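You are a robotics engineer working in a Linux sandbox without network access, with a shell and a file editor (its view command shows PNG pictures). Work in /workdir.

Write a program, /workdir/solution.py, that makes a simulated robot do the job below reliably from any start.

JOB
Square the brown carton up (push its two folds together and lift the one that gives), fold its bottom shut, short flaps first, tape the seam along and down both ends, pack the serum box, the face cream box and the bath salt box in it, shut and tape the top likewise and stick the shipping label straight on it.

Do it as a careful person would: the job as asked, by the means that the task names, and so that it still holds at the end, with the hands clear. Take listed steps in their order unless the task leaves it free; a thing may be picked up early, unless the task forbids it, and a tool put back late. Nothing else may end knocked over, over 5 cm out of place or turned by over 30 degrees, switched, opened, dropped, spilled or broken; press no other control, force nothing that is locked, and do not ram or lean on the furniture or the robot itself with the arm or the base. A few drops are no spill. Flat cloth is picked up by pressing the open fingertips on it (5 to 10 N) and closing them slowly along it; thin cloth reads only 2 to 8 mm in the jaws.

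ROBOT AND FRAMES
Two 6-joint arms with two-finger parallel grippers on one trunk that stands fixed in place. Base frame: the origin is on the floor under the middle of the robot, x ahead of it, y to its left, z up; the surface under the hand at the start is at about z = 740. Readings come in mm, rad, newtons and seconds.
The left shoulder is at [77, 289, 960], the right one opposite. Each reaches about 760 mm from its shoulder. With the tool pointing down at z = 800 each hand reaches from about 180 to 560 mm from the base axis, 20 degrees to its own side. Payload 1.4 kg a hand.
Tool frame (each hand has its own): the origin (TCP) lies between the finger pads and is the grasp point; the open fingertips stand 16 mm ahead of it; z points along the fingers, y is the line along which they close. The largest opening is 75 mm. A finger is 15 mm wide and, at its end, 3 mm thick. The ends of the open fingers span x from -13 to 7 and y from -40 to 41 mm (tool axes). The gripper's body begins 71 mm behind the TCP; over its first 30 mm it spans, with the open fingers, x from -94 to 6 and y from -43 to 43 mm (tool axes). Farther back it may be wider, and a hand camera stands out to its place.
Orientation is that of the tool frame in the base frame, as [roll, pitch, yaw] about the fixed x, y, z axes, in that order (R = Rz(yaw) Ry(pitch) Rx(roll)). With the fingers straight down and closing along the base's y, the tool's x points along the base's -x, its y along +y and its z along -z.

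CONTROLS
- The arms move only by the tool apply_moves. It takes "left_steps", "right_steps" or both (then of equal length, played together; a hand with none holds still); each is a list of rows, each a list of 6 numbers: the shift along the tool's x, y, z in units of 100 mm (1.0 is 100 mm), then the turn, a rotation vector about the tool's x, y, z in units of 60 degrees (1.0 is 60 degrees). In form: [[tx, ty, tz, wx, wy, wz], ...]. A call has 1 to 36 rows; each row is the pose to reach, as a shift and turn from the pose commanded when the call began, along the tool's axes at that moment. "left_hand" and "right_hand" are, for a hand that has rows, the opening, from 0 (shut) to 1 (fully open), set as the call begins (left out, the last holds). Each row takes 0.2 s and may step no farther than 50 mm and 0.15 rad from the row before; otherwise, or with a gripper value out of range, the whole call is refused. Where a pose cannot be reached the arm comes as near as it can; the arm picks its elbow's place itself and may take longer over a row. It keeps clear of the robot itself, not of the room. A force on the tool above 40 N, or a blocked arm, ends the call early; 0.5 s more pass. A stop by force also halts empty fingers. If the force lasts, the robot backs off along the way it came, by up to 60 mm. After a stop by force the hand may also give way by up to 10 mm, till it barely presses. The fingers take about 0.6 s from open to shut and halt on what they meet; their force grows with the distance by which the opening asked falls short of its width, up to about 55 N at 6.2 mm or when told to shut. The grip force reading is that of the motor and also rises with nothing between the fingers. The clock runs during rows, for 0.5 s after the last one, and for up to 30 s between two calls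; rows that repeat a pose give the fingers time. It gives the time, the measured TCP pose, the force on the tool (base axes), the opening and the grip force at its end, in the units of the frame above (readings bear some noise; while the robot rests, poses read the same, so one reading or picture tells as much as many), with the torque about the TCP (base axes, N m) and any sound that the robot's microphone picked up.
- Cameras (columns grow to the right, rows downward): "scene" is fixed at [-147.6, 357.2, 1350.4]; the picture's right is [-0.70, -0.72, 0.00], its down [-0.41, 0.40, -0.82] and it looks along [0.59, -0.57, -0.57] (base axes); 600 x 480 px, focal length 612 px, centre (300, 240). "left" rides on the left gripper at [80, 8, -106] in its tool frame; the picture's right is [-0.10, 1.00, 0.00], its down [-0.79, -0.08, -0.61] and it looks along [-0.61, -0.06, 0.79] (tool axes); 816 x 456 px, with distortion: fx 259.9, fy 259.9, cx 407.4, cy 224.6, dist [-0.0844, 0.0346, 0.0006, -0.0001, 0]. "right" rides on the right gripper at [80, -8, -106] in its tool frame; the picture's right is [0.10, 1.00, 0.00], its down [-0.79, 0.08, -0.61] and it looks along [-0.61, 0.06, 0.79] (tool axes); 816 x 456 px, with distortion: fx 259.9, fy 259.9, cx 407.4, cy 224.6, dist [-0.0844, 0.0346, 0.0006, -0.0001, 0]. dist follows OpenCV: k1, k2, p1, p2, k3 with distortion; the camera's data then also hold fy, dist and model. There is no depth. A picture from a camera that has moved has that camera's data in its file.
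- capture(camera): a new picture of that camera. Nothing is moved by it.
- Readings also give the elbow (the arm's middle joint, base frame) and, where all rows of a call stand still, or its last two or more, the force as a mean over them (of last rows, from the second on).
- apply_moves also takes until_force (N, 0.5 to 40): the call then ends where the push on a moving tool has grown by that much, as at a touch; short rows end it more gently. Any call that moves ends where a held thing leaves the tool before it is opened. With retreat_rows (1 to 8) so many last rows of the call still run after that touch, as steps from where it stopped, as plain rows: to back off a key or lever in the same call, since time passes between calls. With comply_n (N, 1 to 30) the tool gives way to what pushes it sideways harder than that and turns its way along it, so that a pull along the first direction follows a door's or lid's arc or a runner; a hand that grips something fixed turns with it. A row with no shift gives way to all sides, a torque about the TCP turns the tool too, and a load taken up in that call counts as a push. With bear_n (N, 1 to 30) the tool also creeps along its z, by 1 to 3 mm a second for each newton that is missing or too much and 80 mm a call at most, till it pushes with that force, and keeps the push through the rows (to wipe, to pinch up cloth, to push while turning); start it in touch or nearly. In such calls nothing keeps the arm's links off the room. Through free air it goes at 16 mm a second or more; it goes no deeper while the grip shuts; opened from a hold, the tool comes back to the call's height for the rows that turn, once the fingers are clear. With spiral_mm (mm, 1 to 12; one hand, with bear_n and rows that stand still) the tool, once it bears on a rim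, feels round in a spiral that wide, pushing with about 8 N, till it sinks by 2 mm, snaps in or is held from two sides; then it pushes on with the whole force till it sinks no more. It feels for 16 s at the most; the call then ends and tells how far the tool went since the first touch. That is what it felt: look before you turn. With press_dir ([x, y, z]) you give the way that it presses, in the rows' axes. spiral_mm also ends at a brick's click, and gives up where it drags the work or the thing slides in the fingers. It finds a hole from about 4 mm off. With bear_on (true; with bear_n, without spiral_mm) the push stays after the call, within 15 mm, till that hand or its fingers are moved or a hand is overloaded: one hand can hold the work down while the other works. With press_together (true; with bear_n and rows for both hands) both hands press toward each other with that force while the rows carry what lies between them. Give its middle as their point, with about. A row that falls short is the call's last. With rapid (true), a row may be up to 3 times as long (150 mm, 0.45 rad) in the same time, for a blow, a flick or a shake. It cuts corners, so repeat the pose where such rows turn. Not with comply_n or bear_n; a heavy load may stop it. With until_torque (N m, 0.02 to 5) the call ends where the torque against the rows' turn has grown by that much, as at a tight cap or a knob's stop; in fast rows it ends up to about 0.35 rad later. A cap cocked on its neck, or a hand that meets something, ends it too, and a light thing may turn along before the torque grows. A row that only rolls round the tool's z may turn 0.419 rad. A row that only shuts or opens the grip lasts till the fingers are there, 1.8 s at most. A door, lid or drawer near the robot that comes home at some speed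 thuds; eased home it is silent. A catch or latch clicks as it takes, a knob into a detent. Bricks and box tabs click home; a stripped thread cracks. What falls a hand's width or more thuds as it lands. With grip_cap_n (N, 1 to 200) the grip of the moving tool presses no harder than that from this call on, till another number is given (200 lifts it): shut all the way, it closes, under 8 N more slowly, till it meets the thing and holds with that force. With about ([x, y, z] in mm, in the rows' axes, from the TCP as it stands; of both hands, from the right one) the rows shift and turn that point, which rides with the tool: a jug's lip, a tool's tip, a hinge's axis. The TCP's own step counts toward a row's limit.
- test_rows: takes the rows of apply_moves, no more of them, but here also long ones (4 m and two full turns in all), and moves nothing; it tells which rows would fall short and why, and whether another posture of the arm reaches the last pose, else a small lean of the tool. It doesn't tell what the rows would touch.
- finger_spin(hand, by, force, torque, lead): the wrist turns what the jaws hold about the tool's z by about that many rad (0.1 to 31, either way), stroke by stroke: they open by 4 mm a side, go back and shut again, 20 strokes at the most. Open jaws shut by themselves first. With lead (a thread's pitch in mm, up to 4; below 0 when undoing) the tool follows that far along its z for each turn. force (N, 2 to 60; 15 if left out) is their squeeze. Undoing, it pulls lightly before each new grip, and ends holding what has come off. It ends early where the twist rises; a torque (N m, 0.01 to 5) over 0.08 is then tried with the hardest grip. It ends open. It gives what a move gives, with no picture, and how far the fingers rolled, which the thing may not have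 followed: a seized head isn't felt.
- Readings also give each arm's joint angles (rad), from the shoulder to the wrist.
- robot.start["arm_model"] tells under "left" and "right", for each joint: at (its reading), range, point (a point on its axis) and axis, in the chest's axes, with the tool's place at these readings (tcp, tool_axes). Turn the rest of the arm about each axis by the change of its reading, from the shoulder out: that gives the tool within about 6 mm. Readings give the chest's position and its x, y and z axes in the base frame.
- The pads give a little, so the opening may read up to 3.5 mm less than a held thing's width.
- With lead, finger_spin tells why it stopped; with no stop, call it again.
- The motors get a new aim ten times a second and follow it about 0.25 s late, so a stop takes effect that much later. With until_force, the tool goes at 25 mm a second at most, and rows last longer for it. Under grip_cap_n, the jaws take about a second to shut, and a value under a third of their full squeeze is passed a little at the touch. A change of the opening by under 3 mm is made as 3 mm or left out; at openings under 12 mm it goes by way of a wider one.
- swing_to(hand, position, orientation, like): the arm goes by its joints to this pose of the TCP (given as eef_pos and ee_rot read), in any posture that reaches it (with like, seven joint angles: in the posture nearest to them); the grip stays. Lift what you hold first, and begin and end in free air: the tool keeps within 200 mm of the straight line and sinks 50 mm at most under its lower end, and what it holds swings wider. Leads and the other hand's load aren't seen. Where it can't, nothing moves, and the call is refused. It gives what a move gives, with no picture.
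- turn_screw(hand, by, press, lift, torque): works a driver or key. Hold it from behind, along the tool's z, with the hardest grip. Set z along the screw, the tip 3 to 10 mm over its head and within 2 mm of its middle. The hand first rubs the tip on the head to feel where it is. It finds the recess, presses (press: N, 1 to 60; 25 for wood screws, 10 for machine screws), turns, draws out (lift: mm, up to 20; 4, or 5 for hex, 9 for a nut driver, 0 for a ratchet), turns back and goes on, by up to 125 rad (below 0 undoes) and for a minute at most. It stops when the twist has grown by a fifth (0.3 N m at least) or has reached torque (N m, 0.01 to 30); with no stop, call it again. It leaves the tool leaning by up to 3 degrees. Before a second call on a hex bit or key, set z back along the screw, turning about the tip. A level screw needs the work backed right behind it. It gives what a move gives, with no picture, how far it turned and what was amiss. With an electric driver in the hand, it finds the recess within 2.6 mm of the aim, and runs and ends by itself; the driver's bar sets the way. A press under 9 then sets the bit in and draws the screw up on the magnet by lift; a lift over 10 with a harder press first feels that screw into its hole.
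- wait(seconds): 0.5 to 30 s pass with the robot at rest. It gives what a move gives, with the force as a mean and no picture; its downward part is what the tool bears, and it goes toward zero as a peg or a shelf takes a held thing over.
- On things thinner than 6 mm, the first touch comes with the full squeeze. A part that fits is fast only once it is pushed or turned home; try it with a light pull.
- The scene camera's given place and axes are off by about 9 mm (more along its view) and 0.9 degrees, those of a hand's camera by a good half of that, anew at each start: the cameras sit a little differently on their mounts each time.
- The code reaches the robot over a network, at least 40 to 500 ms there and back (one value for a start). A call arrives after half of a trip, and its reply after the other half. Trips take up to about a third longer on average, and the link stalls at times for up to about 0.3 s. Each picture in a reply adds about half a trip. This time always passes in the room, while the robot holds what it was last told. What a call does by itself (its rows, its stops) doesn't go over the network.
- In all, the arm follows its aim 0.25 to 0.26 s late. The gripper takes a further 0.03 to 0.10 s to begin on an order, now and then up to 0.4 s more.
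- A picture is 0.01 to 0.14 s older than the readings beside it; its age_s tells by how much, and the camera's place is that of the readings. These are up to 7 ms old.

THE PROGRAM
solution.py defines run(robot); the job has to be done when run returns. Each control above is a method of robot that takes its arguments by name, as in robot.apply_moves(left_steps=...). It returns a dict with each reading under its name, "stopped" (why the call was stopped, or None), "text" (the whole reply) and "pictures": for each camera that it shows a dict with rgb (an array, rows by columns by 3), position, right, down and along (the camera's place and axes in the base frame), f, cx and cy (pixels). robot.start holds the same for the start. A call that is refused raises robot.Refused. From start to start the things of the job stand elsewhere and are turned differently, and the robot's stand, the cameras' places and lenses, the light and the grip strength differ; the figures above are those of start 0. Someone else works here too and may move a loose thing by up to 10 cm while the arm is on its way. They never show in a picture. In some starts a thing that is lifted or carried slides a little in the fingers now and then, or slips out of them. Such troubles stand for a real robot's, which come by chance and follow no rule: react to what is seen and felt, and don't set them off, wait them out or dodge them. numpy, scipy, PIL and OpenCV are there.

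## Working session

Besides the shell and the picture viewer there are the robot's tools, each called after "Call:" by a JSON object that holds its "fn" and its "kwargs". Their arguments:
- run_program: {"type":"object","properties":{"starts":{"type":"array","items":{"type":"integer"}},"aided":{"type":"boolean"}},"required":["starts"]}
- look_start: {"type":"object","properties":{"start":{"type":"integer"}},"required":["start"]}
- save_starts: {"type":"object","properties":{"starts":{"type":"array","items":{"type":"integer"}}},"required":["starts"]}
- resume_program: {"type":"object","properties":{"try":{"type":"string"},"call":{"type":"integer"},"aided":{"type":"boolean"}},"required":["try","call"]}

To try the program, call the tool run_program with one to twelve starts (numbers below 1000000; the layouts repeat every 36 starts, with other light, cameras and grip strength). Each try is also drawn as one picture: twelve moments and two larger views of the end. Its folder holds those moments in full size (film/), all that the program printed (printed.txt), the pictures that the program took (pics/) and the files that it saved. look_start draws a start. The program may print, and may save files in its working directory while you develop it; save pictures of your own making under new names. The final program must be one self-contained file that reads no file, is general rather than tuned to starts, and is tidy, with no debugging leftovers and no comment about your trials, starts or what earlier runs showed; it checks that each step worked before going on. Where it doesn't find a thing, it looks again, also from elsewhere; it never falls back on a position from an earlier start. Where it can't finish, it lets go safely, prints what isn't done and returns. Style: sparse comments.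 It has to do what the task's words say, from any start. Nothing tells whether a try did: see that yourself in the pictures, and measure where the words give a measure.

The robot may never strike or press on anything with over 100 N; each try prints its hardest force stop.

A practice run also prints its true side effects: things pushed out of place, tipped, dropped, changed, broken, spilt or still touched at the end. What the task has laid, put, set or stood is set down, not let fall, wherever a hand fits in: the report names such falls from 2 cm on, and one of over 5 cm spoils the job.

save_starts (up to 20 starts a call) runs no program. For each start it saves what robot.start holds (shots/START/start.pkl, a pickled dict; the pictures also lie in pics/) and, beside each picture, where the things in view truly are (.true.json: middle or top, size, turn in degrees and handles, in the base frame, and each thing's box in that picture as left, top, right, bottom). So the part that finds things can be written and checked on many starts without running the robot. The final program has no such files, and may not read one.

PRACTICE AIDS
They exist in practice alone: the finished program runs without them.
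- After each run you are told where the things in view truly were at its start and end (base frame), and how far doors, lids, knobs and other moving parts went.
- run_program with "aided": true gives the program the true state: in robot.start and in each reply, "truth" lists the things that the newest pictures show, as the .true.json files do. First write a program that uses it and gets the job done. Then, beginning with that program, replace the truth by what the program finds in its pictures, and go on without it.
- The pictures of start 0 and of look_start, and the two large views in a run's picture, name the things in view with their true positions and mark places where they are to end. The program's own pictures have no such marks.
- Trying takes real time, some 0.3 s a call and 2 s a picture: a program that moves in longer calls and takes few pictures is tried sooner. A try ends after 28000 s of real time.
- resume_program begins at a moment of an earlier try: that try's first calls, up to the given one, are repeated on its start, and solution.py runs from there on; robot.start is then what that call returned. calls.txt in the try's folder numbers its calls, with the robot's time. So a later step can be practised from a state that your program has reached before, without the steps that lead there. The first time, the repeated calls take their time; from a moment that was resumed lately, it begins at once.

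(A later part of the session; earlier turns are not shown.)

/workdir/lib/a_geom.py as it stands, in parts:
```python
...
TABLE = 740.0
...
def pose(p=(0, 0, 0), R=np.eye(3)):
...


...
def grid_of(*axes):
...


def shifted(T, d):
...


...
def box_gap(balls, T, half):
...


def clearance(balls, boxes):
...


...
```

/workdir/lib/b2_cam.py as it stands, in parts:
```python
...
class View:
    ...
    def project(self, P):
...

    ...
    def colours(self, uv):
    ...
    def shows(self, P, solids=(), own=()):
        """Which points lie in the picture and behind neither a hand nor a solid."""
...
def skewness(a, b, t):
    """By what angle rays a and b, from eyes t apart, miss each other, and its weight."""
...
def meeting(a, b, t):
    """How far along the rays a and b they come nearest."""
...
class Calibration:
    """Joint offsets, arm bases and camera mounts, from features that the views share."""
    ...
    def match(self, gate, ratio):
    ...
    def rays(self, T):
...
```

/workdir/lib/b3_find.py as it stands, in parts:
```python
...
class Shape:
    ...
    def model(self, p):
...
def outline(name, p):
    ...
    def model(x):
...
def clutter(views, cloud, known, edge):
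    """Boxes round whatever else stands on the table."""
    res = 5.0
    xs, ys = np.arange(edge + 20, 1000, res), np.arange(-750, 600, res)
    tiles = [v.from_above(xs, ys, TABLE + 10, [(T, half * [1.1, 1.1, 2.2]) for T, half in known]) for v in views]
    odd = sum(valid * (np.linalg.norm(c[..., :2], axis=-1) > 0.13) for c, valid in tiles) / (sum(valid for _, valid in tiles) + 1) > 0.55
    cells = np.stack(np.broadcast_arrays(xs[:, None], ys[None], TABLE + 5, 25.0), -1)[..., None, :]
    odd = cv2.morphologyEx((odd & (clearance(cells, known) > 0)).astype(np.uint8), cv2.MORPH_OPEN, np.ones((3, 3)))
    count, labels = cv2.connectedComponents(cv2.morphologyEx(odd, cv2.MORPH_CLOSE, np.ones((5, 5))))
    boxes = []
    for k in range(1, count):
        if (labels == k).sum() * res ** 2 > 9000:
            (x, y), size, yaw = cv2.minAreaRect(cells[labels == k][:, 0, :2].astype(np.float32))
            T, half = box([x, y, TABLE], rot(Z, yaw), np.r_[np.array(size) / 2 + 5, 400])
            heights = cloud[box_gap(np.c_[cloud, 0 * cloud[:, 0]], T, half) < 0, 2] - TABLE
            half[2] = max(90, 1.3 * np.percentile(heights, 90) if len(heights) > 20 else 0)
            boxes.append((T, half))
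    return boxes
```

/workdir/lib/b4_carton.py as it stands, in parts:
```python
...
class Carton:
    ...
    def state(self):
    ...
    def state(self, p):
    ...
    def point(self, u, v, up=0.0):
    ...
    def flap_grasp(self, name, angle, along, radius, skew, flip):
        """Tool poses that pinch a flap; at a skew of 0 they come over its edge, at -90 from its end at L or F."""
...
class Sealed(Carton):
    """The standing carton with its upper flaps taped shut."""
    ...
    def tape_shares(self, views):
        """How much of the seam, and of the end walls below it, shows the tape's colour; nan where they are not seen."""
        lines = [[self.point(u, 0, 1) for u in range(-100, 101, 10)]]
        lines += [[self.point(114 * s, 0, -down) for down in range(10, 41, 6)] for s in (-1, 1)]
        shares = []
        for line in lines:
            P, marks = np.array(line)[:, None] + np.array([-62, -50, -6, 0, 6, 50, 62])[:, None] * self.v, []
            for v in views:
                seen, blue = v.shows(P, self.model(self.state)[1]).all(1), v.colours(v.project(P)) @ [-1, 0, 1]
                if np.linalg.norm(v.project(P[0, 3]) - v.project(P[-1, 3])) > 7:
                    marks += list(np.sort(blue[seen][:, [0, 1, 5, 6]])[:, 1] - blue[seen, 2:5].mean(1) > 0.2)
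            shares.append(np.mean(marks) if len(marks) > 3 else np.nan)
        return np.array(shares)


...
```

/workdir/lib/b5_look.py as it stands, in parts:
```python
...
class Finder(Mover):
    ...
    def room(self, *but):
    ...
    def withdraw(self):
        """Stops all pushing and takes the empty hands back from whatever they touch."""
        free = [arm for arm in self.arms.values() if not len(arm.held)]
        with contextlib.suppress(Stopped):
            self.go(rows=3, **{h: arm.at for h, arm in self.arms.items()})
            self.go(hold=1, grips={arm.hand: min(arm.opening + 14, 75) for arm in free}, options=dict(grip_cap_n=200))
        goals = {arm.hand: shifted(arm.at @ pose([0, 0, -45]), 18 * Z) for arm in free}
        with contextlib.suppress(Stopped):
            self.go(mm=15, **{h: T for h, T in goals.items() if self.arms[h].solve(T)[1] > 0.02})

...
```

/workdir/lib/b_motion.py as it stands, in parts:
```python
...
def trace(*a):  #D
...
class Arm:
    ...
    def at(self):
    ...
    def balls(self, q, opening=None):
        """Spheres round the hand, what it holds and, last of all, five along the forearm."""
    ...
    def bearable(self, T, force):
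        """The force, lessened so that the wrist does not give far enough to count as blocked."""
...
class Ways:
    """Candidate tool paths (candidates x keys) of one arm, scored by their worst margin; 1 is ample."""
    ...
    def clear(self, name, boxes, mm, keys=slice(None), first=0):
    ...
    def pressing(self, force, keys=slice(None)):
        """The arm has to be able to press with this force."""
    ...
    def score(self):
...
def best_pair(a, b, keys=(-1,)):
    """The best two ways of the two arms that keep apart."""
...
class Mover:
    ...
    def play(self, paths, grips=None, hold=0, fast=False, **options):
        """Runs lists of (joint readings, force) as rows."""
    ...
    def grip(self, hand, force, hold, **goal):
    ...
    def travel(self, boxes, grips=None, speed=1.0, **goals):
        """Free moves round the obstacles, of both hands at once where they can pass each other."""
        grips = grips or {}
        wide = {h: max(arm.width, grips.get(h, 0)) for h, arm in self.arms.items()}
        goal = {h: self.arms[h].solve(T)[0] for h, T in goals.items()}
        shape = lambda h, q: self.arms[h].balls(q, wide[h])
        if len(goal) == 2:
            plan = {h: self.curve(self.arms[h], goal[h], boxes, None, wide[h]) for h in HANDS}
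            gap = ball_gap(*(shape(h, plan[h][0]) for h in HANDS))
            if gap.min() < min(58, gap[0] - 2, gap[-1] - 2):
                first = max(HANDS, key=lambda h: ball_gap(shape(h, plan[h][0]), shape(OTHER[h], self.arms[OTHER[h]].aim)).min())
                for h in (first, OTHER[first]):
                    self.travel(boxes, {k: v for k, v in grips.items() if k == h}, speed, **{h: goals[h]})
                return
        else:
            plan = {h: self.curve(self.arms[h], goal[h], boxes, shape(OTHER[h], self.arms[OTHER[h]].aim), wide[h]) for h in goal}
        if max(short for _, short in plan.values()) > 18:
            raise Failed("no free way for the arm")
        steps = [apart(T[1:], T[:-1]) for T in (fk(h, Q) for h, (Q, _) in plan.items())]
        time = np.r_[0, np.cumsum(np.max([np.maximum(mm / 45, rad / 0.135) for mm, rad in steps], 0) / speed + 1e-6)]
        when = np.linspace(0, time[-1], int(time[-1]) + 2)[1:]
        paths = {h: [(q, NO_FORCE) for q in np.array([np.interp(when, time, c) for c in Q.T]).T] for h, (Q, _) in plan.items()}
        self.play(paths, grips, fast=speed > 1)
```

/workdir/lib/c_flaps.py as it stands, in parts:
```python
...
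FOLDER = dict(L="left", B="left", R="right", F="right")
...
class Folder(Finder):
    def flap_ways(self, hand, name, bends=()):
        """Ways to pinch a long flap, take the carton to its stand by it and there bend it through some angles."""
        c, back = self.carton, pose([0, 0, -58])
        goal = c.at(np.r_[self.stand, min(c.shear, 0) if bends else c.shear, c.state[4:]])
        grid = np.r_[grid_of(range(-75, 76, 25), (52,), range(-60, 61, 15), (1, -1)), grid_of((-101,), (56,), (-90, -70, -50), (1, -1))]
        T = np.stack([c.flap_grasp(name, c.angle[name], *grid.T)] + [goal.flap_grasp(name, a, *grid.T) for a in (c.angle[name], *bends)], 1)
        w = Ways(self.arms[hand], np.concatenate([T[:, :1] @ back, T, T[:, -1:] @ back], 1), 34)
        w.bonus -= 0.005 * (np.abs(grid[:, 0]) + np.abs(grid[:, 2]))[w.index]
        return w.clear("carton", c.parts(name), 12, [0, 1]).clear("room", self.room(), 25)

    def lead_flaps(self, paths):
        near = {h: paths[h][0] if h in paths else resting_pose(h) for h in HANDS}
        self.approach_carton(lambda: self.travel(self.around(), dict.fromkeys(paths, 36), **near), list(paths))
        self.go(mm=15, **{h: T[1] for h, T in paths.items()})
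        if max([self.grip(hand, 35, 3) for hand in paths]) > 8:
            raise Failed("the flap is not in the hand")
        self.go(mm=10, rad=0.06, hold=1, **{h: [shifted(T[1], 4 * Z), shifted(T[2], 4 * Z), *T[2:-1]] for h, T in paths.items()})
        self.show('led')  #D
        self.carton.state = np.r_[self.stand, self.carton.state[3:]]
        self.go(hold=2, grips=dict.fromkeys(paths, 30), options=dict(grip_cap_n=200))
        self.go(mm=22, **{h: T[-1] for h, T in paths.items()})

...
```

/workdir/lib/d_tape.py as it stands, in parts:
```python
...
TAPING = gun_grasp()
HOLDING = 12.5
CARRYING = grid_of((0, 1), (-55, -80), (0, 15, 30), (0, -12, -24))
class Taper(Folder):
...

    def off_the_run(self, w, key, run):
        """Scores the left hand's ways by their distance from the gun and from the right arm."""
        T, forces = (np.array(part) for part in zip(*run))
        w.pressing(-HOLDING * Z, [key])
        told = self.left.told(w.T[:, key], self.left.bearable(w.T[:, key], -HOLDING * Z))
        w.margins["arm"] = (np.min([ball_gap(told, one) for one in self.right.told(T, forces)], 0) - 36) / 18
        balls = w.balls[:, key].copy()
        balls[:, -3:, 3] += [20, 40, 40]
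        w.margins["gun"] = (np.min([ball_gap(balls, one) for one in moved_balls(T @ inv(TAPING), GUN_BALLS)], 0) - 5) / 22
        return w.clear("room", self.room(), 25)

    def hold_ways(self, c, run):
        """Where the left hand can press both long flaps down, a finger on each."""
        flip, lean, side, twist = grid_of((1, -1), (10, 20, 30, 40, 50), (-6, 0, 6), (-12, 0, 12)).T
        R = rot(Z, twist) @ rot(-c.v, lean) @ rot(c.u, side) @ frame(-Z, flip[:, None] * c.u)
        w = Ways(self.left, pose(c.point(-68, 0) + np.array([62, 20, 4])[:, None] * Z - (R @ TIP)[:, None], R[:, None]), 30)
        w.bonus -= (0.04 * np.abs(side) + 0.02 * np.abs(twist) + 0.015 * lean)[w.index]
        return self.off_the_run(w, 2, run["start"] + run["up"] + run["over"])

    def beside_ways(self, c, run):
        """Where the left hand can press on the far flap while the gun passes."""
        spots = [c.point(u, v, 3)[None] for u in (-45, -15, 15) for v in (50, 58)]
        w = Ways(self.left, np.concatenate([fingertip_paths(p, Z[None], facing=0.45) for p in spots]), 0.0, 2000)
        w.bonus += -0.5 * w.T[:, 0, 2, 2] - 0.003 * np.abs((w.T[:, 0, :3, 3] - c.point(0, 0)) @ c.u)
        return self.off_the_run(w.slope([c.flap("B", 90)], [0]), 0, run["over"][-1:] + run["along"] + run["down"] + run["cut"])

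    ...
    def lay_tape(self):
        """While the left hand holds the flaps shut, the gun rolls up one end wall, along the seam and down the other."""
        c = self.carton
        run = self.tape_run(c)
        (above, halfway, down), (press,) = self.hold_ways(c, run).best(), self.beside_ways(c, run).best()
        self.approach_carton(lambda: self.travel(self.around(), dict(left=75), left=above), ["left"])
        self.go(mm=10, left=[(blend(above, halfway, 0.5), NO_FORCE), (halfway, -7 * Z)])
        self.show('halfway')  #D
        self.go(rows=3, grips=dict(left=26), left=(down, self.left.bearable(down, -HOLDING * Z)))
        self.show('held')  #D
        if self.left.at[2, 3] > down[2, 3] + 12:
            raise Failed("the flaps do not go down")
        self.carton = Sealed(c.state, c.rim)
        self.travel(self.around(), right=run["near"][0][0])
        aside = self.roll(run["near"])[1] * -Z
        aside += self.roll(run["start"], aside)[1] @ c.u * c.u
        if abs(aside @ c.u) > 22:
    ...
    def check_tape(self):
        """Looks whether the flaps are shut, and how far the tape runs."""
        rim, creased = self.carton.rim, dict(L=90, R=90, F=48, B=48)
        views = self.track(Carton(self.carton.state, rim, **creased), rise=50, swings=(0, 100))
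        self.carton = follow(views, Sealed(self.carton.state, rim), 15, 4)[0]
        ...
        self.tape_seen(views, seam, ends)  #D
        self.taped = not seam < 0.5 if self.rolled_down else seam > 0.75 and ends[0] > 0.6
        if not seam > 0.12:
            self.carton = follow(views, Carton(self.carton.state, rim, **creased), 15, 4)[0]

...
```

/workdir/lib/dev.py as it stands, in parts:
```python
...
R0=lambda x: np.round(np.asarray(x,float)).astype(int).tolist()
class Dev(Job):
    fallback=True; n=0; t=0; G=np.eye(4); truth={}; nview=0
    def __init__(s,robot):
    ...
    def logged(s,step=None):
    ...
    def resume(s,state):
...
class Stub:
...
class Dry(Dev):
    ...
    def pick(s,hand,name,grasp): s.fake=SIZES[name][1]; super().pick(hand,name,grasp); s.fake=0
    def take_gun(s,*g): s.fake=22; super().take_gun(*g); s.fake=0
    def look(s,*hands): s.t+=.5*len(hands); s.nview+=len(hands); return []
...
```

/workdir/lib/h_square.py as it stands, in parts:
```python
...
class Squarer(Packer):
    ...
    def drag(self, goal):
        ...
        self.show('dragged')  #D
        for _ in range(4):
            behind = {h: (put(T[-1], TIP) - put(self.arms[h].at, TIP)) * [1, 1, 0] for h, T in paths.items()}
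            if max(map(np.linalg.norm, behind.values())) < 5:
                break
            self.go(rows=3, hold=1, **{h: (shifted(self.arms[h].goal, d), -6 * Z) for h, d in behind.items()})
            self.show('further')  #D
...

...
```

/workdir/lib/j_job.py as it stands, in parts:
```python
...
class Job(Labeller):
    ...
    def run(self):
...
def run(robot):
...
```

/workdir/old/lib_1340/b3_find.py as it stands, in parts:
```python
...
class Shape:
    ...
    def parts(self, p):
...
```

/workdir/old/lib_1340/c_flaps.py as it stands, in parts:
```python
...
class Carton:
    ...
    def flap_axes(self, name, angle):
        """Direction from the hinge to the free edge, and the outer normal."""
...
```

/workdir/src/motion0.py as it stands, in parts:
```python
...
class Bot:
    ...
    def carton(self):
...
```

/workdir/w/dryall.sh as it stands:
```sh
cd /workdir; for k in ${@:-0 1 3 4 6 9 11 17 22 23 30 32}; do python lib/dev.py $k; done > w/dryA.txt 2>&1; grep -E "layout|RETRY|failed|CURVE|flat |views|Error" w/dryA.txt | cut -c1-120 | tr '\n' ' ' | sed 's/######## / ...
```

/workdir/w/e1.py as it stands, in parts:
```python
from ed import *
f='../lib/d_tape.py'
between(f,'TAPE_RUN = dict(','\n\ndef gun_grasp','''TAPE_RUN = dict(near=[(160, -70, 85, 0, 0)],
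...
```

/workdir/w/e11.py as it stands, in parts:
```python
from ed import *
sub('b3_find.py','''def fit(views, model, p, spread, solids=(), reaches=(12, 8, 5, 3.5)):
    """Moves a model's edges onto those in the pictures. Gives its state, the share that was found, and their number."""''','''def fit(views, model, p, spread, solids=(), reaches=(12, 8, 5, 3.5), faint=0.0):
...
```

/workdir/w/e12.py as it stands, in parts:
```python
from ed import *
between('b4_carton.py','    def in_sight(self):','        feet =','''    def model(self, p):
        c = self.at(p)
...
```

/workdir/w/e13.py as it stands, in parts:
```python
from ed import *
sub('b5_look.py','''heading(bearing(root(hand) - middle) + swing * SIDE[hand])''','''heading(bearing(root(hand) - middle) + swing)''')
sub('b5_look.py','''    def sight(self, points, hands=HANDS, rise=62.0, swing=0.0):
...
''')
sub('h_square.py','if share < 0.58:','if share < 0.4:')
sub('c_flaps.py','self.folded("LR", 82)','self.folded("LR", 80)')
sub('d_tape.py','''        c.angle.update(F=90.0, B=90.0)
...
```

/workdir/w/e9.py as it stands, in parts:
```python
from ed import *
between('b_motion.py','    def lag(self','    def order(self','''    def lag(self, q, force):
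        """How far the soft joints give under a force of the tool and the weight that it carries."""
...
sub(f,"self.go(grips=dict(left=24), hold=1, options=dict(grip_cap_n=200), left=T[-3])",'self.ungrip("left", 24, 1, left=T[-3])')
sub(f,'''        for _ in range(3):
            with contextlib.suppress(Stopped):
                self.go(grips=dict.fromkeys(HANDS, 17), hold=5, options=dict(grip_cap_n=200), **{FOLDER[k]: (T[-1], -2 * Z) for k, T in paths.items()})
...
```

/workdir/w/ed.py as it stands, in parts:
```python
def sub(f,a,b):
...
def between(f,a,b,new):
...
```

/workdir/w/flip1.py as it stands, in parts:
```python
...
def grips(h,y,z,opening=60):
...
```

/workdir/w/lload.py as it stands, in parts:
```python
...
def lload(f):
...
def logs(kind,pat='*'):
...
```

```bash
cd /workdir/w; cat > p1.py <<'P'
from ed import *
between('c_flaps.py','        c, back = self.carton, pose([0, 0, -58])','    def lead_flaps','''        c, angles = self.carton, (self.carton.angle[name], *bends)
        goal = c.at(np.r_[self.stand, min(c.shear, 0) if bends else c.shear, c.state[4:]])
        grid = grid_of(range(-75, 76, 25), (52,), range(-60, 61, 15), (1, -1))
        if c.angle["L"] > 70:
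            grid = np.r_[grid, grid_of((-101,), (56,), (-90, -70, -50), (1, -1))]
        T = [c.flap_grasp(name, angles[0], *grid.T)] + [goal.flap_grasp(name, a, *grid.T) for a in angles]
        off = [shifted(K @ pose([0, 0, -28]), 42 * state.flap_axes(name, a)[0]) for K, state, a in ((T[0], c, angles[0]), (T[-1], goal, angles[-1]))]
        w = Ways(self.arms[hand], np.stack([off[0], *T, off[1]], 1), 34)
        w.bonus -= 0.005 * (np.abs(grid[:, 0]) + np.abs(grid[:, 2]))[w.index]
        return w.clear("carton", c.parts(name), 12, [0, 1]).clear("room", self.room(), 25)

''')
sub('c_flaps.py','''        if max([self.grip(hand, 35, 3) for hand in paths]) > 8:
''','''        if not all([1 < self.grip(hand, 35, 3) < 8 for hand in paths]):
''')
sub('b_motion.py','''        self.play(paths, grips, fast=speed > 1)''','''        # Fingers that may still be round something shut only when they are away.
        late = {h: g for h, g in grips.items() if g < self.arms[h].width and clearance(self.arms[h].balls(self.arms[h].q)[:4], boxes) < 8}
        self.play(paths, {h: g for h, g in grips.items() if h not in late})
        self.play({}, late, 2)''')
sub('b5_look.py','18 * Z) for arm in free}','25 * Z) for arm in free}')
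between('b3_find.py','            heights = cloud[box_gap','    return boxes','''            P = cloud[box_gap(np.c_[cloud, 0 * cloud[:, 0]], T, half) < 0] - TABLE * Z
            boxes.append((T, np.r_[half[:2], 90]))
            if len(P) > 20:
                lean, top = np.clip(np.polyfit(P[:, 2], P[:, 0], 1)[0], 0, 0.5), 1.3 * np.percentile(P[:, 2], 90)
                boxes += [(shifted(T, lean * low * X), np.r_[half[:2], min(low + 70, top)]) for low in np.arange(90, top, 70)]
''')
P
python p1.py; grep -n "speed\|fast" ../lib/*.py | grep -v "^../lib/dev" | cut -c1-170; cat ed.py; sed -n 240,260p ../lib/b3_find.py
```

```text
../lib/b_motion.py:212:    def play(self, paths, grips=None, hold=0, fast=False, **options):
../lib/b_motion.py:223:        if fast:
../lib/b_motion.py:225:        rows, resumes = self.rows(keys, fast), 4
../lib/b_motion.py:245:            rows, resumes = self.rows({h: [blend(self.arms[h].command, p[0], 0.5)] + p for h, p in keys.items()}, fast), resumes - 1
../lib/b_motion.py:247:    def rows(self, keys, fast):
../lib/b_motion.py:249:        limit = np.array([49.0, 0.148]) * (3 if fast else 1)
../lib/b_motion.py:328:    def travel(self, boxes, grips=None, speed=1.0, **goals):
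../lib/b_motion.py:340:                    self.travel(boxes, {k: v for k, v in grips.items() if k == h}, speed, **{h: goals[h]})
../lib/b_motion.py:347:        time = np.r_[0, np.cumsum(np.max([np.maximum(mm / 45, rad / 0.135) for mm, rad in steps], 0) / speed + 1e-6)]
def sub(f,a,b):
    f='/workdir/lib/'+f; s=open(f).read(); assert s.count(a)==1,(f,a,s.count(a)); open(f,'w').write(s.replace(a,b))
def between(f,a,b,new):
    f='/workdir/lib/'+f; s=open(f).read(); i=s.index(a); j=s.index(b,i) if b else len(s); open(f,'w').write(s[:i]+new+s[j:])
    tiles = [v.from_above(xs, ys, TABLE + 10, [(T, half * [1.1, 1.1, 2.2]) for T, half in known]) for v in views]
    odd = sum(valid * (np.linalg.norm(c[..., :2], axis=-1) > 0.13) for c, valid in tiles) / (sum(valid for _, valid in tiles) + 1) > 0.55
    cells = np.stack(np.broadcast_arrays(xs[:, None], ys[None], TABLE + 5, 25.0), -1)[..., None, :]
    odd = cv2.morphologyEx((odd & (clearance(cells, known) > 0)).astype(np.uint8), cv2.MORPH_OPEN, np.ones((3, 3)))
    count, labels = cv2.connectedComponents(cv2.morphologyEx(odd, cv2.MORPH_CLOSE, np.ones((5, 5))))
    boxes = []
    for k in range(1, count):
        if (labels == k).sum() * res ** 2 > 9000:
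            (x, y), size, yaw = cv2.minAreaRect(cells[labels == k][:, 0, :2].astype(np.float32))
            T, half = box([x, y, TABLE], rot(Z, yaw), np.r_[np.array(size) / 2 + 5, 400])
            P = cloud[box_gap(np.c_[cloud, 0 * cloud[:, 0]], T, half) < 0] - TABLE * Z
            boxes.append((T, np.r_[half[:2], 90]))
            if len(P) > 20:
                lean, top = np.clip(np.polyfit(P[:, 2], P[:, 0], 1)[0], 0, 0.5), 1.3 * np.percentile(P[:, 2], 90)
                boxes += [(shifted(T, lean * low * X), np.r_[half[:2], min(low + 70, top)]) for low in np.arange(90, top, 70)]
    return boxes
```

```bash
cd /workdir/w; cat > p2.py <<'P'
from ed import *
sub('b_motion.py','hold=0, fast=False, **options','hold=0, **options')
sub('b_motion.py','''        if fast:
            options["rapid"] = True
        rows, resumes = self.rows(keys, fast), 4''','''        rows, resumes = self.rows(keys), 4''')
sub('b_motion.py','for h, p in keys.items()}, fast), resumes - 1','for h, p in keys.items()}), resumes - 1')
sub('b_motion.py','def rows(self, keys, fast):','def rows(self, keys):')
sub('b_motion.py','np.array([49.0, 0.148]) * (3 if fast else 1)','np.array([49.0, 0.148])')
sub('b_motion.py','grips=None, speed=1.0, **goals','grips=None, **goals')
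sub('b_motion.py','if k == h}, speed, **','if k == h}, **')
sub('b_motion.py',', 0) / speed + 1e-6)',', 0) + 1e-6)')
sub('d_tape.py','''    def off_the_run(self, w, key, run):
        """Scores the left hand's ways by their distance from the gun and from the right arm."""''','''    def off_the_run(self, w, key, push, run):
        """Scores the left hand's ways by their push and their distance from the gun and from the right arm."""''')
sub('d_tape.py','w.pressing(-HOLDING * Z, [key])','w.pressing(push, [key])')
sub('d_tape.py','self.left.bearable(w.T[:, key], -HOLDING * Z))','self.left.bearable(w.T[:, key], push))')
sub('d_tape.py','self.off_the_run(w, 2, run["start"]','self.off_the_run(w, 2, BACKING * c.u - HOLDING * Z, run["start"]')
sub('d_tape.py','[0]), 0, run["over"][-1:]','[0]), 0, -HOLDING * Z, run["over"][-1:]')
sub('d_tape.py','self.left.bearable(down, -HOLDING * Z)','self.left.bearable(down, BACKING * c.u - HOLDING * Z)')
sub('d_tape.py','HOLDING = 12.5','HOLDING, BACKING = 12.5, 2.5')
sub('h_square.py','''        for _ in range(4):
            behind''','''        for _ in range(3):
            behind''')
sub('h_square.py','behind.values())) < 5:','behind.values())) < 7:')
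sub('h_square.py','(shifted(self.arms[h].goal, d), -6 * Z) for h, d in behind.items()','(shifted(self.arms[h].goal, 0.8 * d), -6 * Z) for h, d in behind.items()')
sub('dev.py','fallback=True;','fallback=False;')
P
python p2.py; cat > t_x.py <<'P'
from lload import *
for f in logs('tape','089*')+logs('tape','091*'):
    D=lload(f); c=Sealed(D['p'],D['carton'].rim); out=[]
    lines = [[c.point(u, 0, 1) for u in range(-100, 101, 10)]]+[[c.point(114 * s, 0, -down) for down in range(10, 41, 6)] for s in (-1, 1)]
    for line in lines:
        P, marks = np.array(line)[:, None] + np.array([-62, -50, -6, 0, 6, 50, 62])[:, None] * c.v, []
        for v in D['views']:
            seen, blue = v.shows(P, c.model(c.state)[1]).all(1), v.colours(v.project(P)) @ [-1, 0, 1]
            if np.linalg.norm(v.project(P[0, 3]) - v.project(P[-1, 3])) > 7:
                marks += list(np.sort(blue[seen][:, [0, 1, 5, 6]])[:, 1] - blue[seen, 2:5].mean(1))
        out.append(np.round(np.percentile(marks,[10,50,90]),2).tolist() if marks else None)
    print(D['tag'],out)
P
python t_x.py
```

```text
089_6@224 [[0.38, 0.52, 0.54], [0.28, 0.3, 0.36], [0.11, 0.11, 0.12]]
089_6@437 [[0.07, 0.46, 0.52], [0.24, 0.25, 0.26], [0.18, 0.19, 0.21]]
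089_9@214 [[0.36, 0.5, 0.53], None, [0.13, 0.14, 0.15]]
089_11@329 [[0.07, 0.51, 0.58], [0.23, 0.25, 0.3], [0.13, 0.14, 0.15]]
089_11@359 [[0.15, 0.53, 0.58], [0.24, 0.26, 0.28], [0.12, 0.15, 0.18]]
089_11@392 [[0.48, 0.54, 0.56], [0.24, 0.25, 0.25], [0.12, 0.13, 0.14]]
089_11@601 [[-0.54, -0.02, -0.0], [-0.02, -0.02, -0.0], [0.01, 0.02, 0.07]]
089_11@643 [[0.05, 0.47, 0.57], [0.19, 0.2, 0.23], [0.18, 0.26, 0.33]]
089_11@675 [[0.09, 0.48, 0.58], [0.2, 0.21, 0.23], [0.17, 0.24, 0.32]]
089_11@707 [[0.07, 0.47, 0.58], [0.18, 0.2, 0.22], [0.25, 0.28, 0.3]]
089_14@343 [[0.15, 0.54, 0.58], [0.28, 0.28, 0.31], [0.1, 0.11, 0.13]]
089_14@367 [[-0.02, 0.43, 0.58], [-0.06, -0.05, -0.01], [0.13, 0.14, 0.16]]
089_14@391 [[0.41, 0.47, 0.58], [0.17, 0.2, 0.21], [0.16, 0.16, 0.17]]
089_17@193 [[-0.22, -0.03, -0.01], [-0.03, -0.02, -0.01], [-0.02, -0.01, 0.0]]
089_17@217 [[-0.24, -0.04, -0.01], [-0.03, -0.02, -0.02], [-0.01, -0.01, 0.01]]
089_17@250 [[0.14, 0.53, 0.57], [0.26, 0.28, 0.28], [0.11, 0.13, 0.13]]
089_32@218 [[-0.17, -0.03, -0.01], [-0.03, -0.02, -0.0], [-0.0, 0.0, 0.01]]
089_32@240 [[-0.17, -0.02, -0.01], [-0.03, -0.02, -0.01], [-0.0, 0.01, 0.01]]
089_32@270 [[-0.02, -0.01, 0.57], [-0.03, -0.01, -0.0], [0.13, 0.13, 0.14]]
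089_32@306 [[-0.06, 0.44, 0.57], [0.13, 0.21, 0.25], [0.05, 0.06, 0.06]]
091_17@144 [[-0.24, -0.03, -0.01], [-0.02, -0.02, -0.01], [-0.01, -0.0, 0.01]]
091_17@176 [[0.34, 0.52, 0.57], [0.24, 0.25, 0.27], [0.15, 0.15, 0.16]]
091_23@247 [[-0.38, -0.02, 0.02], [-0.03, -0.02, -0.01], [-0.0, -0.0, 0.0]]
091_23@279 [[0.48, 0.55, 0.58], [0.24, 0.26, 0.27], [0.13, 0.13, 0.14]]
```

```bash
cd /workdir/w; cat > p3.py <<'P'
from ed import *
sub('b4_carton.py','blue[seen, 2:5].mean(1) > 0.2)','blue[seen, 2:5].mean(1) > 0.07)')
sub('d_tape.py','''        self.taped = not seam < 0.5 if self.rolled_down else seam > 0.75 and ends[0] > 0.6
        if not seam > 0.12:''','''        self.taped = not any(share < 0.45 for share in (seam, *ends)) and (self.rolled_down or seam > 0.75 and ends[0] > 0.6)
        if not seam > 0.15:''')
P
python p3.py; cat > t_x.py <<'P'
from lload import *
for f in logs('tape','089*')+logs('tape','091*'):
    D=lload(f); c=Sealed(D['p'],D['carton'].rim); print(D['tag'],np.round(c.tape_shares(D['views']),2).tolist(),end='; ')
print()
for st,sv in (('091_start5/state95','091_start5'),('091_start23/state105','091_start23'),('091_start4/state102','091_start4'),('091_start0/state89','091_start0')):
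    D=lload(logs('survey',sv)[0]); V=D['views']
    cal=Calibration(V); T=np.array([v.T for v in V]); cal.poses=lambda x:T
    cal.match(0.012,0.85); a,b,t=cal.rays(T); far=meeting(a,b,t); miss=skewness(a,b,t)[0]
    good=(np.abs(miss)<0.003)&(far.min(0)>60)&(far.max(0)<3000*np.linalg.norm(np.cross(a,b),axis=1))
    cloud=(T[cal.i,:3,3]+far[0][:,None]*a)[good]
    cl=clutter(V,cloud,[outline(n,p) for n,p in D['places'].items()],D['edge'])
    print(st,[(R0(b[0][:3,3])[:2],R0(b[1])) for b in cl])
    j=Dev(Stub()).resume(st); j.clutter=cl+j.clutter[-1:]
    grid = grid_of(range(-75, 76, 25), (52,), range(-60, 61, 15), (1, -1))
    W=[j.flap_ways(FOLDER[k],k,(-17,-35,-35,-12)) for k in 'BF']
    for i in range(3): trace(grid[W[0].index[i]],round(W[0].score()[i],2),(W[0],i))
    best_pair(*W,(0,1,2))
P
python t_x.py
```

```text
089_6@224 [1.0, 1.0, 1.0]; 089_6@437 [0.88, 1.0, 1.0]; 089_9@214 [1.0, nan, 1.0]; 089_11@329 [0.88, 1.0, 1.0]; 089_11@359 [1.0, 1.0, 1.0]; 089_11@392 [1.0, 1.0, 1.0]; 089_11@601 [0.0, 0.0, 0.17]; 089_11@643 [0.88, 1.0, 1.0]; 089_11@675 [0.9, 1.0, 1.0]; 089_11@707 [0.9, 1.0, 1.0]; 089_14@343 [1.0, 1.0, 1.0]; 089_14@367 [0.81, 0.0, 1.0]; 089_14@391 [1.0, 1.0, 1.0]; 089_17@193 [0.02, 0.0, 0.0]; 089_17@217 [0.02, 0.0, 0.0]; 089_17@250 [0.93, 1.0, 1.0]; 089_32@218 [0.02, 0.0, 0.0]; 089_32@240 [0.02, 0.0, 0.0]; 089_32@270 [0.33, 0.0, 1.0]; 089_32@306 [0.76, 1.0, 0.0]; 091_17@144 [0.02, 0.0, 0.0]; 091_17@176 [1.0, 1.0, 1.0]; 091_23@247 [0.05, 0.0, 0.0]; 091_23@279 [1.0, 1.0, 1.0]; 
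091_start5/state95 [([702, 474], [209, 135, 90]), ([796, -164], [151, 232, 90]), ([841, -164], [151, 232, 160]), ([876, -164], [151, 232, 230]), ([911, -164], [151, 232, 296])]
    [-25.0, 52.0, -60.0, 1.0] 1.0 l:reac4.0,trun13.2,cart1.7,room2.9
    [0.0, 52.0, -60.0, 1.0] 0.8 l:reac2.5,trun13.2,cart0.9,room2.7
    [-50.0, 52.0, -60.0, 1.0] 0.3 l:reac4.0,trun13.2,cart0.8,room3.1
    pair 67 l:reac4.0,trun13.2,cart1.7,room2.9 r:reac1.4,trun5.7,cart2.9,room7.8
091_start23/state105 [([712, 335], [265, 232, 90]), ([712, 335], [265, 232, 128]), ([794, -382], [254, 134, 90]), ([839, -382], [254, 134, 160]), ([874, -382], [254, 134, 178])]
    [-75.0, 52.0, -60.0, 1.0] -0.3 l:reac2.5,trun13.2,cart0.2,room5.0
    [-50.0, 52.0, -60.0, 1.0] -0.7 l:reac-0.2,trun13.2,cart1.1,room5.0
    [-25.0, 52.0, -60.0, 1.0] -3.6 l:reac-3.0,trun13.2,cart0.7,room4.8
    pair 58 l:reac2.5,trun13.2,cart0.2,room5.0 r:reac1.6,trun6.8,cart2.1,room7.8
091_start4/state102 [([734, 347], [252, 255, 90]), ([735, 347], [252, 255, 120]), ([781, -431], [284, 158, 90]), ([826, -431], [284, 158, 160]), ([861, -431], [284, 158, 162])]
    [-25.0, 52.0, -60.0, 1.0] 0.9 l:reac1.2,trun13.2,cart1.6,room4.5
    [-50.0, 52.0, -60.0, 1.0] 0.1 l:reac3.9,trun13.2,cart0.5,room4.7
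    [-75.0, 52.0, -60.0, 1.0] -0.2 l:reac3.9,trun13.2,cart0.3,room4.9
    pair 69 l:reac1.2,trun13.2,cart1.6,room4.5 r:reac1.6,trun6.3,cart2.2,room7.8
091_start0/state89 [([736, 358], [242, 215, 90]), ([736, 358], [242, 215, 118]), ([806, -401], [138, 235, 90]), ([851, -401], [138, 235, 144]), ([892, -641], [63, 89, 90])]
    [-25.0, 52.0, -60.0, 1.0] 1.0 l:reac4.1,trun13.2,cart1.5,room5.1
    [0.0, 52.0, -60.0, 1.0] 0.6 l:reac2.2,trun13.2,cart0.8,room5.0
    [-75.0, 52.0, -45.0, 1.0] 0.2 l:reac1.7,trun13.2,cart0.7,room5.8
    pair 63 l:reac4.1,trun13.2,cart1.5,room5.1 r:reac1.9,trun7.7,cart2.1,room7.8
```

```bash
cd /workdir; bash w/dryall.sh 0 4 23 2>&1 | tail -30
```

```text
layout 0 flat [471,-199,-131] [463,-224,-74] 1.3 RETRY the flap is not in the hand RETRY the flap is not in the hand RETRY the flap is not in the hand RETRY the flap is not in the hand RETRY the flap is not in the hand RETRY the flap is not in the hand RETRY the flap is not in the hand RETRY the flap is not in the hand RETRY the flap is not in the hand RETRY the flap is not in the hand RETRY the flap is not in the hand RETRY the flap is not in the hand RETRY the flap is not in the hand RETRY the flap is not in the hand RETRY the flap is not in the hand views 130 calls 379 t 1050.6 
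layout 4 flat [407,-317,-90] [438,-340,-76] 0.6 RETRY the flap is not in the hand RETRY the flap is not in the hand RETRY the flap is not in the hand RETRY the flap is not in the hand RETRY the flap is not in the hand RETRY the flap is not in the hand RETRY the flap is not in the hand RETRY the flap is not in the hand RETRY the flap is not in the hand RETRY the flap is not in the hand RETRY the flap is not in the hand RETRY the flap is not in the hand RETRY the flap is not in the hand RETRY the flap is not in the hand RETRY the flap is not in the hand views 130 calls 360 t 999.1 
layout 23 flat [335,-254,-57] [447,-315,-79] 1.1 RETRY the flap is not in the hand RETRY the flap is not in the hand RETRY the flap is not in the hand RETRY the flap is not in the hand RETRY the flap is not in the hand RETRY the flap is not in the hand RETRY the flap is not in the hand RETRY the flap is not in the hand RETRY the flap is not in the hand RETRY the flap is not in the hand RETRY the flap is not in the hand RETRY the flap is not in the hand RETRY the flap is not in the hand RETRY the flap is not in the hand RETRY the flap is not in the hand views 130 calls 380 t 1078.9 
```

```bash
cd /workdir/w; python - <<'P'
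from ed import *
sub('dev.py','''    def take_gun(s,*g)''','''    def lead_flaps(s,p): s.fake=3; super().lead_flaps(p); s.fake=0
    def take_gun(s,*g)''')
P
cd ..; bash w/dryall.sh 0 4 23 11 2>&1 | tail -30
```

```text
layout 0 flat [471,-199,-131] [463,-224,-74] 1.3 views 78 calls 248 t 717.5 
layout 4 flat [407,-317,-90] [438,-340,-76] 0.6 views 78 calls 249 t 730.8 
layout 23 flat [335,-254,-57] [447,-315,-79] 1.1 views 78 calls 250 t 740.3 
layout 11 flat [468,-340,-116] [471,-332,-79] 1 views 78 calls 249 t 726 
```

Call:
{"fn": "run_program", "kwargs": {"starts": [0,3,4,5,7,8,9,11,17,23,30,32], "aided": true}}

```text
start 0: the program ran to its end; ended at 1073 s after 505 calls; force stops 0; side effects: none; picture: runs/092_start0/film.png
truly, at the start (base frame, mm): serum box middle [303.0, 140.0, 759.0], turned 93.0 degrees; brown carton inside top [438.0, -170.0, 818.0], turned -131.0 degrees; face cream box middle [441.0, 138.0, 760.0], turned -84.0 degrees; bath salt box middle [458.0, 38.0, 756.0], turned -47.0 degrees; shipping label middle [581.0, 53.0, 815.0], turned -98.0 degrees; brown carton back bottom flap middle [306.0, -254.0, 751.0], turned to 0.0 degrees (shut 90.0, open 0.0); brown carton right bottom flap middle [286.0, -283.0, 744.0], turned to -0.0 degrees (shut 90.0, open 0.0); brown carton back wall middle [373.0, -313.0, 751.0], turned to 178.0 degrees (shut 90.0, open 0.0); brown carton front bottom flap middle [404.0, -141.0, 742.0], turned to 0.0 degrees (shut 90.0, open 0.0); brown carton left bottom flap middle [430.0, -117.0, 748.0], turned to 0.0 degrees (shut 90.0, open 0.0); brown carton back top flap middle [440.0, -371.0, 751.0], turned to 0.0 degrees (shut 90.0, open 0.0); brown carton left wall middle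 [494.0, -173.0, 748.0], turned to 2.0 degrees (shut 90.0, open 0.0); brown carton front top flap middle [538.0, -258.0, 742.0], turned to 0.0 degrees (shut 90.0, open 0.0); label feeder middle [606.0, 49.0, 777.0], turned -98.0 degrees; brown carton left top flap middle [558.0, -228.0, 748.0], turned to 0.0 degrees (shut 90.0, open 0.0); pink pyjama shorts middle [671.0, 284.0, 781.0], its own corners (two of the hem, then the upper outer ends) [[627.0, 299.0, 745.0], [635.0, 188.0, 746.0], [748.0, 184.0, 745.0], [770.0, 313.0, 747.0]], the middle of its top edge [699.0, 218.0, 745.0], 17% lying open
truly, at the end (base frame, mm): brown carton middle [540.0, -152.0, 792.0], turned -47.0 degrees; shipping label middle [512.0, -184.0, 845.0], turned -138.0 degrees; brown carton back top flap middle [461.0, -236.0, 843.0], turned to 90.4 degrees (shut 90.0, open 0.0); brown carton back wall middle [433.0, -262.0, 792.0], turned to 92.6 degrees (shut 90.0, open 0.0); brown carton left top flap middle [437.0, -152.0, 836.0], turned to 95.4 degrees (shut 90.0, open 0.0); brown carton front top flap middle [512.0, -178.0, 843.0], turned to 90.4 degrees (shut 90.0, open 0.0); brown carton right wall middle [563.0, -288.0, 792.0], turned to 87.4 degrees (shut 90.0, open 0.0); brown carton left wall middle [410.0, -126.0, 792.0], turned to 87.4 degrees (shut 90.0, open 0.0); red tape gun middle [436.0, -659.0, 769.0], turned -21.0 degrees; face oil bottle middle [650.0, 505.0, 777.0], turned -90.0 degrees; pink pyjama shorts middle [671.0, 284.0, 781.0], its own corners (two of the hem, then the upper outer ends) [[627.0, 299.0, 745.0], [635.0, 188.0, 746.0], [748.0, 184.0, 745.0], [770.0, 313.0, 747.0]], the middle of its top edge [699.0, 218.0, 745.0], 17% lying open; washing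 basket middle [675.0, 264.0, 780.0], turned -90.0 degrees
truly, parts that move: brown carton back bottom flap turns from 90 (shut) to 0 (open) degrees: 0 at the start, -15.9 to 90.5 on the way, 90 at the end; brown carton right bottom flap turns from 90 (shut) to 0 (open) degrees: -0 at the start, -0 to 163.2 on the way, 89.7 at the end; brown carton back wall turns from 90 (shut) to 0 (open) degrees: 178 at the start, 45 to 178 on the way, 92.6 at the end; brown carton front bottom flap turns from 90 (shut) to 0 (open) degrees: 0 at the start, -12.8 to 90.5 on the way, 90 at the end; brown carton left bottom flap turns from 90 (shut) to 0 (open) degrees: 0 at the start, 0 to 162.2 on the way, 89.7 at the end; brown carton back top flap turns from 90 (shut) to 0 (open) degrees: 0 at the start, -15.6 to 90.5 on the way, 90.4 at the end; brown carton left wall turns from 90 (shut) to 0 (open) degrees: 2 at the start, 2 to 135 on the way, 87.4 at the end; brown carton front top flap turns from 90 (shut) to 0 (open) degrees: 0 at the start, -22.3 to 90.4 on the way, 90.4 at the end
calls 505 t 1073.2 truth used | 0 | RETRY stopped in row 3 (left hand): the arm was blocked (hand on somet | RETRY stopped in row 3 (left hand): the arm was blocked (hand on somet | RETRY stopped in row 3 (left hand): the arm was blocked (hand on somet | RETRY stopped in row 1 (right hand): the held thing left the tool; the | done

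start 3: the program ran to its end; ended at 603 s after 262 calls; force stops 0; side effects: none; picture: runs/092_start3/film.png
truly, at the start (base frame, mm): brown carton middle [448.0, -308.0, 742.0], turned -5.0 degrees; serum box middle [369.0, 27.0, 759.0], turned 62.0 degrees; brown carton inside top [444.0, -352.0, 818.0], turned -5.0 degrees; face cream box middle [437.0, 141.0, 760.0], turned -103.0 degrees; bath salt box middle [490.0, 12.0, 756.0], turned -32.0 degrees; shipping label middle [622.0, 46.0, 815.0], turned -113.0 degrees; brown carton left wall middle [413.0, -305.0, 748.0], turned to 2.0 degrees (shut 90.0, open 0.0); brown carton left top flap middle [421.0, -220.0, 748.0], turned to 0.0 degrees (shut 90.0, open 0.0); brown carton left bottom flap middle [405.0, -389.0, 748.0], turned to 0.0 degrees (shut 90.0, open 0.0); brown carton front top flap middle [456.0, -219.0, 742.0], turned to 0.0 degrees (shut 90.0, open 0.0); brown carton front bottom flap middle [439.0, -396.0, 742.0], turned to 0.0 degrees (shut 90.0, open 0.0); brown carton back wall middle [597.0, -322.0, 751.0], turned to 178.0 degrees (shut 90.0, open 0.0); brown carton back top flap middle [605.0, -233.0, 751.0], turned to 0.0 degrees (shut 90.0, open 0.0); brown carton back bottom flap middle [589.0, -410.0, 751.0], turned to 0.0 degrees (shut 90.0, open 0.0); brown carton right top flap middle [640.0, -241.0, 744.0], turned to -0.0 degrees (shut 90.0, open 0.0)
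truly, at the end (base frame, mm): brown carton middle [431.0, -263.0, 895.0], turned -79.0 degrees; serum box middle [369.0, 27.0, 759.0], turned 62.0 degrees; face cream box middle [437.0, 141.0, 760.0], turned -103.0 degrees; bath salt box middle [490.0, 12.0, 756.0], turned -32.0 degrees; shipping label middle [622.0, 46.0, 815.0], turned -113.0 degrees; brown carton front top flap middle [344.0, -280.0, 895.0], turned to 0.6 degrees (shut 90.0, open 0.0); brown carton right top flap middle [370.0, -393.0, 819.0], turned to 0.0 degrees (shut 90.0, open 0.0); brown carton right wall middle [453.0, -376.0, 818.0], turned to 87.4 degrees (shut 90.0, open 0.0); brown carton front bottom flap middle [481.0, -253.0, 857.0], turned to 90.3 degrees (shut 90.0, open 0.0); brown carton right bottom flap middle [492.0, -330.0, 817.0], turned to 90.0 degrees (shut 90.0, open 0.0); brown carton back top flap middle [345.0, -287.0, 742.0], turned to 0.9 degrees (shut 90.0, open 0.0); brown carton left top flap middle [327.0, -173.0, 818.0], turned to -0.2 degrees (shut 90.0, open 0.0); brown carton back wall middle [432.0, -270.0, 742.0], turned to 92.6 degrees (shut 90.0, open 0.0); brown carton left wall middle [410.0, -157.0, 818.0], turned to 87.4 degrees (shut 90.0, open 0.0); red tape gun middle [524.0, -617.0, 769.0], turned 15.0 degrees
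truly, parts that move: brown carton left wall turns from 90 (shut) to 0 (open) degrees: 2 at the start, 2 to 135 on the way, 87.4 at the end; brown carton left top flap turns from 90 (shut) to 0 (open) degrees: 0 at the start, -0.2 to 1.7 on the way, -0.2 at the end; brown carton left bottom flap turns from 90 (shut) to 0 (open) degrees: 0 at the start, -3.4 to 160.2 on the way, 90 at the end; brown carton front top flap turns from 90 (shut) to 0 (open) degrees: 0 at the start, 0 to 12.2 on the way, 0.6 at the end; brown carton front bottom flap turns from 90 (shut) to 0 (open) degrees: 0 at the start, -12.6 to 90.3 on the way, 90.3 at the end; brown carton back wall turns from 90 (shut) to 0 (open) degrees: 178 at the start, 45 to 178 on the way, 92.6 at the end; brown carton back top flap turns from 90 (shut) to 0 (open) degrees: 0 at the start, -1 to 1.4 on the way, 0.9 at the end; brown carton back bottom flap turns from 90 (shut) to 0 (open) degrees: 0 at the start, -12.9 to 90.3 on the way, 90.3 at the end
calls 262 t 602.6 truth used | 0 | RETRY the hand cannot get there | RETRY the hand cannot get there | RETRY the hand cannot get there | turning it upright failed: it did not work in several tries | not done: turning it upright, packing the boxes, folding its top shut,

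start 4: the program ran to its end; ended at 579 s after 285 calls; force stops 0; side effects: none; picture: runs/092_start4/film.png
truly, at the start (base frame, mm): brown carton middle [407.0, -317.0, 742.0], turned -90.0 degrees; serum box middle [255.0, -20.0, 759.0], turned -150.0 degrees; brown carton inside top [362.0, -317.0, 818.0], turned -90.0 degrees; face cream box middle [351.0, 81.0, 760.0], turned -93.0 degrees; bath salt box middle [383.0, -69.0, 756.0], turned -45.0 degrees; shipping label middle [523.0, -61.0, 815.0], turned -92.0 degrees; brown carton left bottom flap middle [322.0, -282.0, 748.0], turned to 0.0 degrees (shut 90.0, open 0.0); brown carton front bottom flap middle [318.0, -317.0, 742.0], turned to 0.0 degrees (shut 90.0, open 0.0); brown carton left wall middle [407.0, -282.0, 748.0], turned to 2.0 degrees (shut 90.0, open 0.0); brown carton back bottom flap middle [319.0, -467.0, 751.0], turned to 0.0 degrees (shut 90.0, open 0.0); brown carton left top flap middle [492.0, -282.0, 748.0], turned to 0.0 degrees (shut 90.0, open 0.0); brown carton front top flap middle [496.0, -317.0, 742.0], turned to 0.0 degrees (shut 90.0, open 0.0); brown carton back wall middle [407.0, -467.0, 751.0], turned to 178.0 degrees (shut 90.0, open 0.0); brown carton right bottom flap middle [323.0, -502.0, 744.0], turned to -0.0 degrees (shut 90.0, open 0.0); face oil bottle middle [600.0, 455.0, 777.0], turned -90.0 degrees; brown carton right wall middle [408.0, -502.0, 744.0], turned to 2.0 degrees (shut 90.0, open 0.0)
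truly, at the end (base frame, mm): brown carton middle [400.0, -309.0, 866.0], turned -52.0 degrees; serum box middle [255.0, -20.0, 759.0], turned -150.0 degrees; brown carton inside top [460.0, -261.0, 911.0], turned -52.0 degrees; face cream box middle [351.0, 81.0, 760.0], turned -93.0 degrees; bath salt box middle [391.0, -38.0, 756.0], turned -89.0 degrees; shipping label middle [523.0, -61.0, 815.0], turned -92.0 degrees; brown carton front bottom flap middle [423.0, -290.0, 941.0], turned to 51.3 degrees (shut 90.0, open 0.0); brown carton left bottom flap middle [415.0, -207.0, 909.0], turned to 96.0 degrees (shut 90.0, open 0.0); brown carton right bottom flap middle [509.0, -321.0, 908.0], turned to 97.4 degrees (shut 90.0, open 0.0); brown carton front top flap middle [400.0, -309.0, 778.0], turned to 0.3 degrees (shut 90.0, open 0.0); brown carton back bottom flap middle [501.0, -237.0, 941.0], turned to 51.4 degrees (shut 90.0, open 0.0); brown carton left wall middle [393.0, -176.0, 866.0], turned to 87.4 degrees (shut 90.0, open 0.0); brown carton right wall middle [531.0, -352.0, 866.0], turned to 87.4 degrees (shut 90.0, open 0.0); brown carton back wall middle [524.0, -219.0, 866.0], turned to 92.6 degrees (shut 90.0, open 0.0); brown carton left top flap middle [393.0, -177.0, 782.0], turned to 1.3 degrees (shut 90.0, open 0.0); brown carton right top flap middle [531.0, -352.0, 782.0], turned to -0.0 degrees (shut 90.0, open 0.0)
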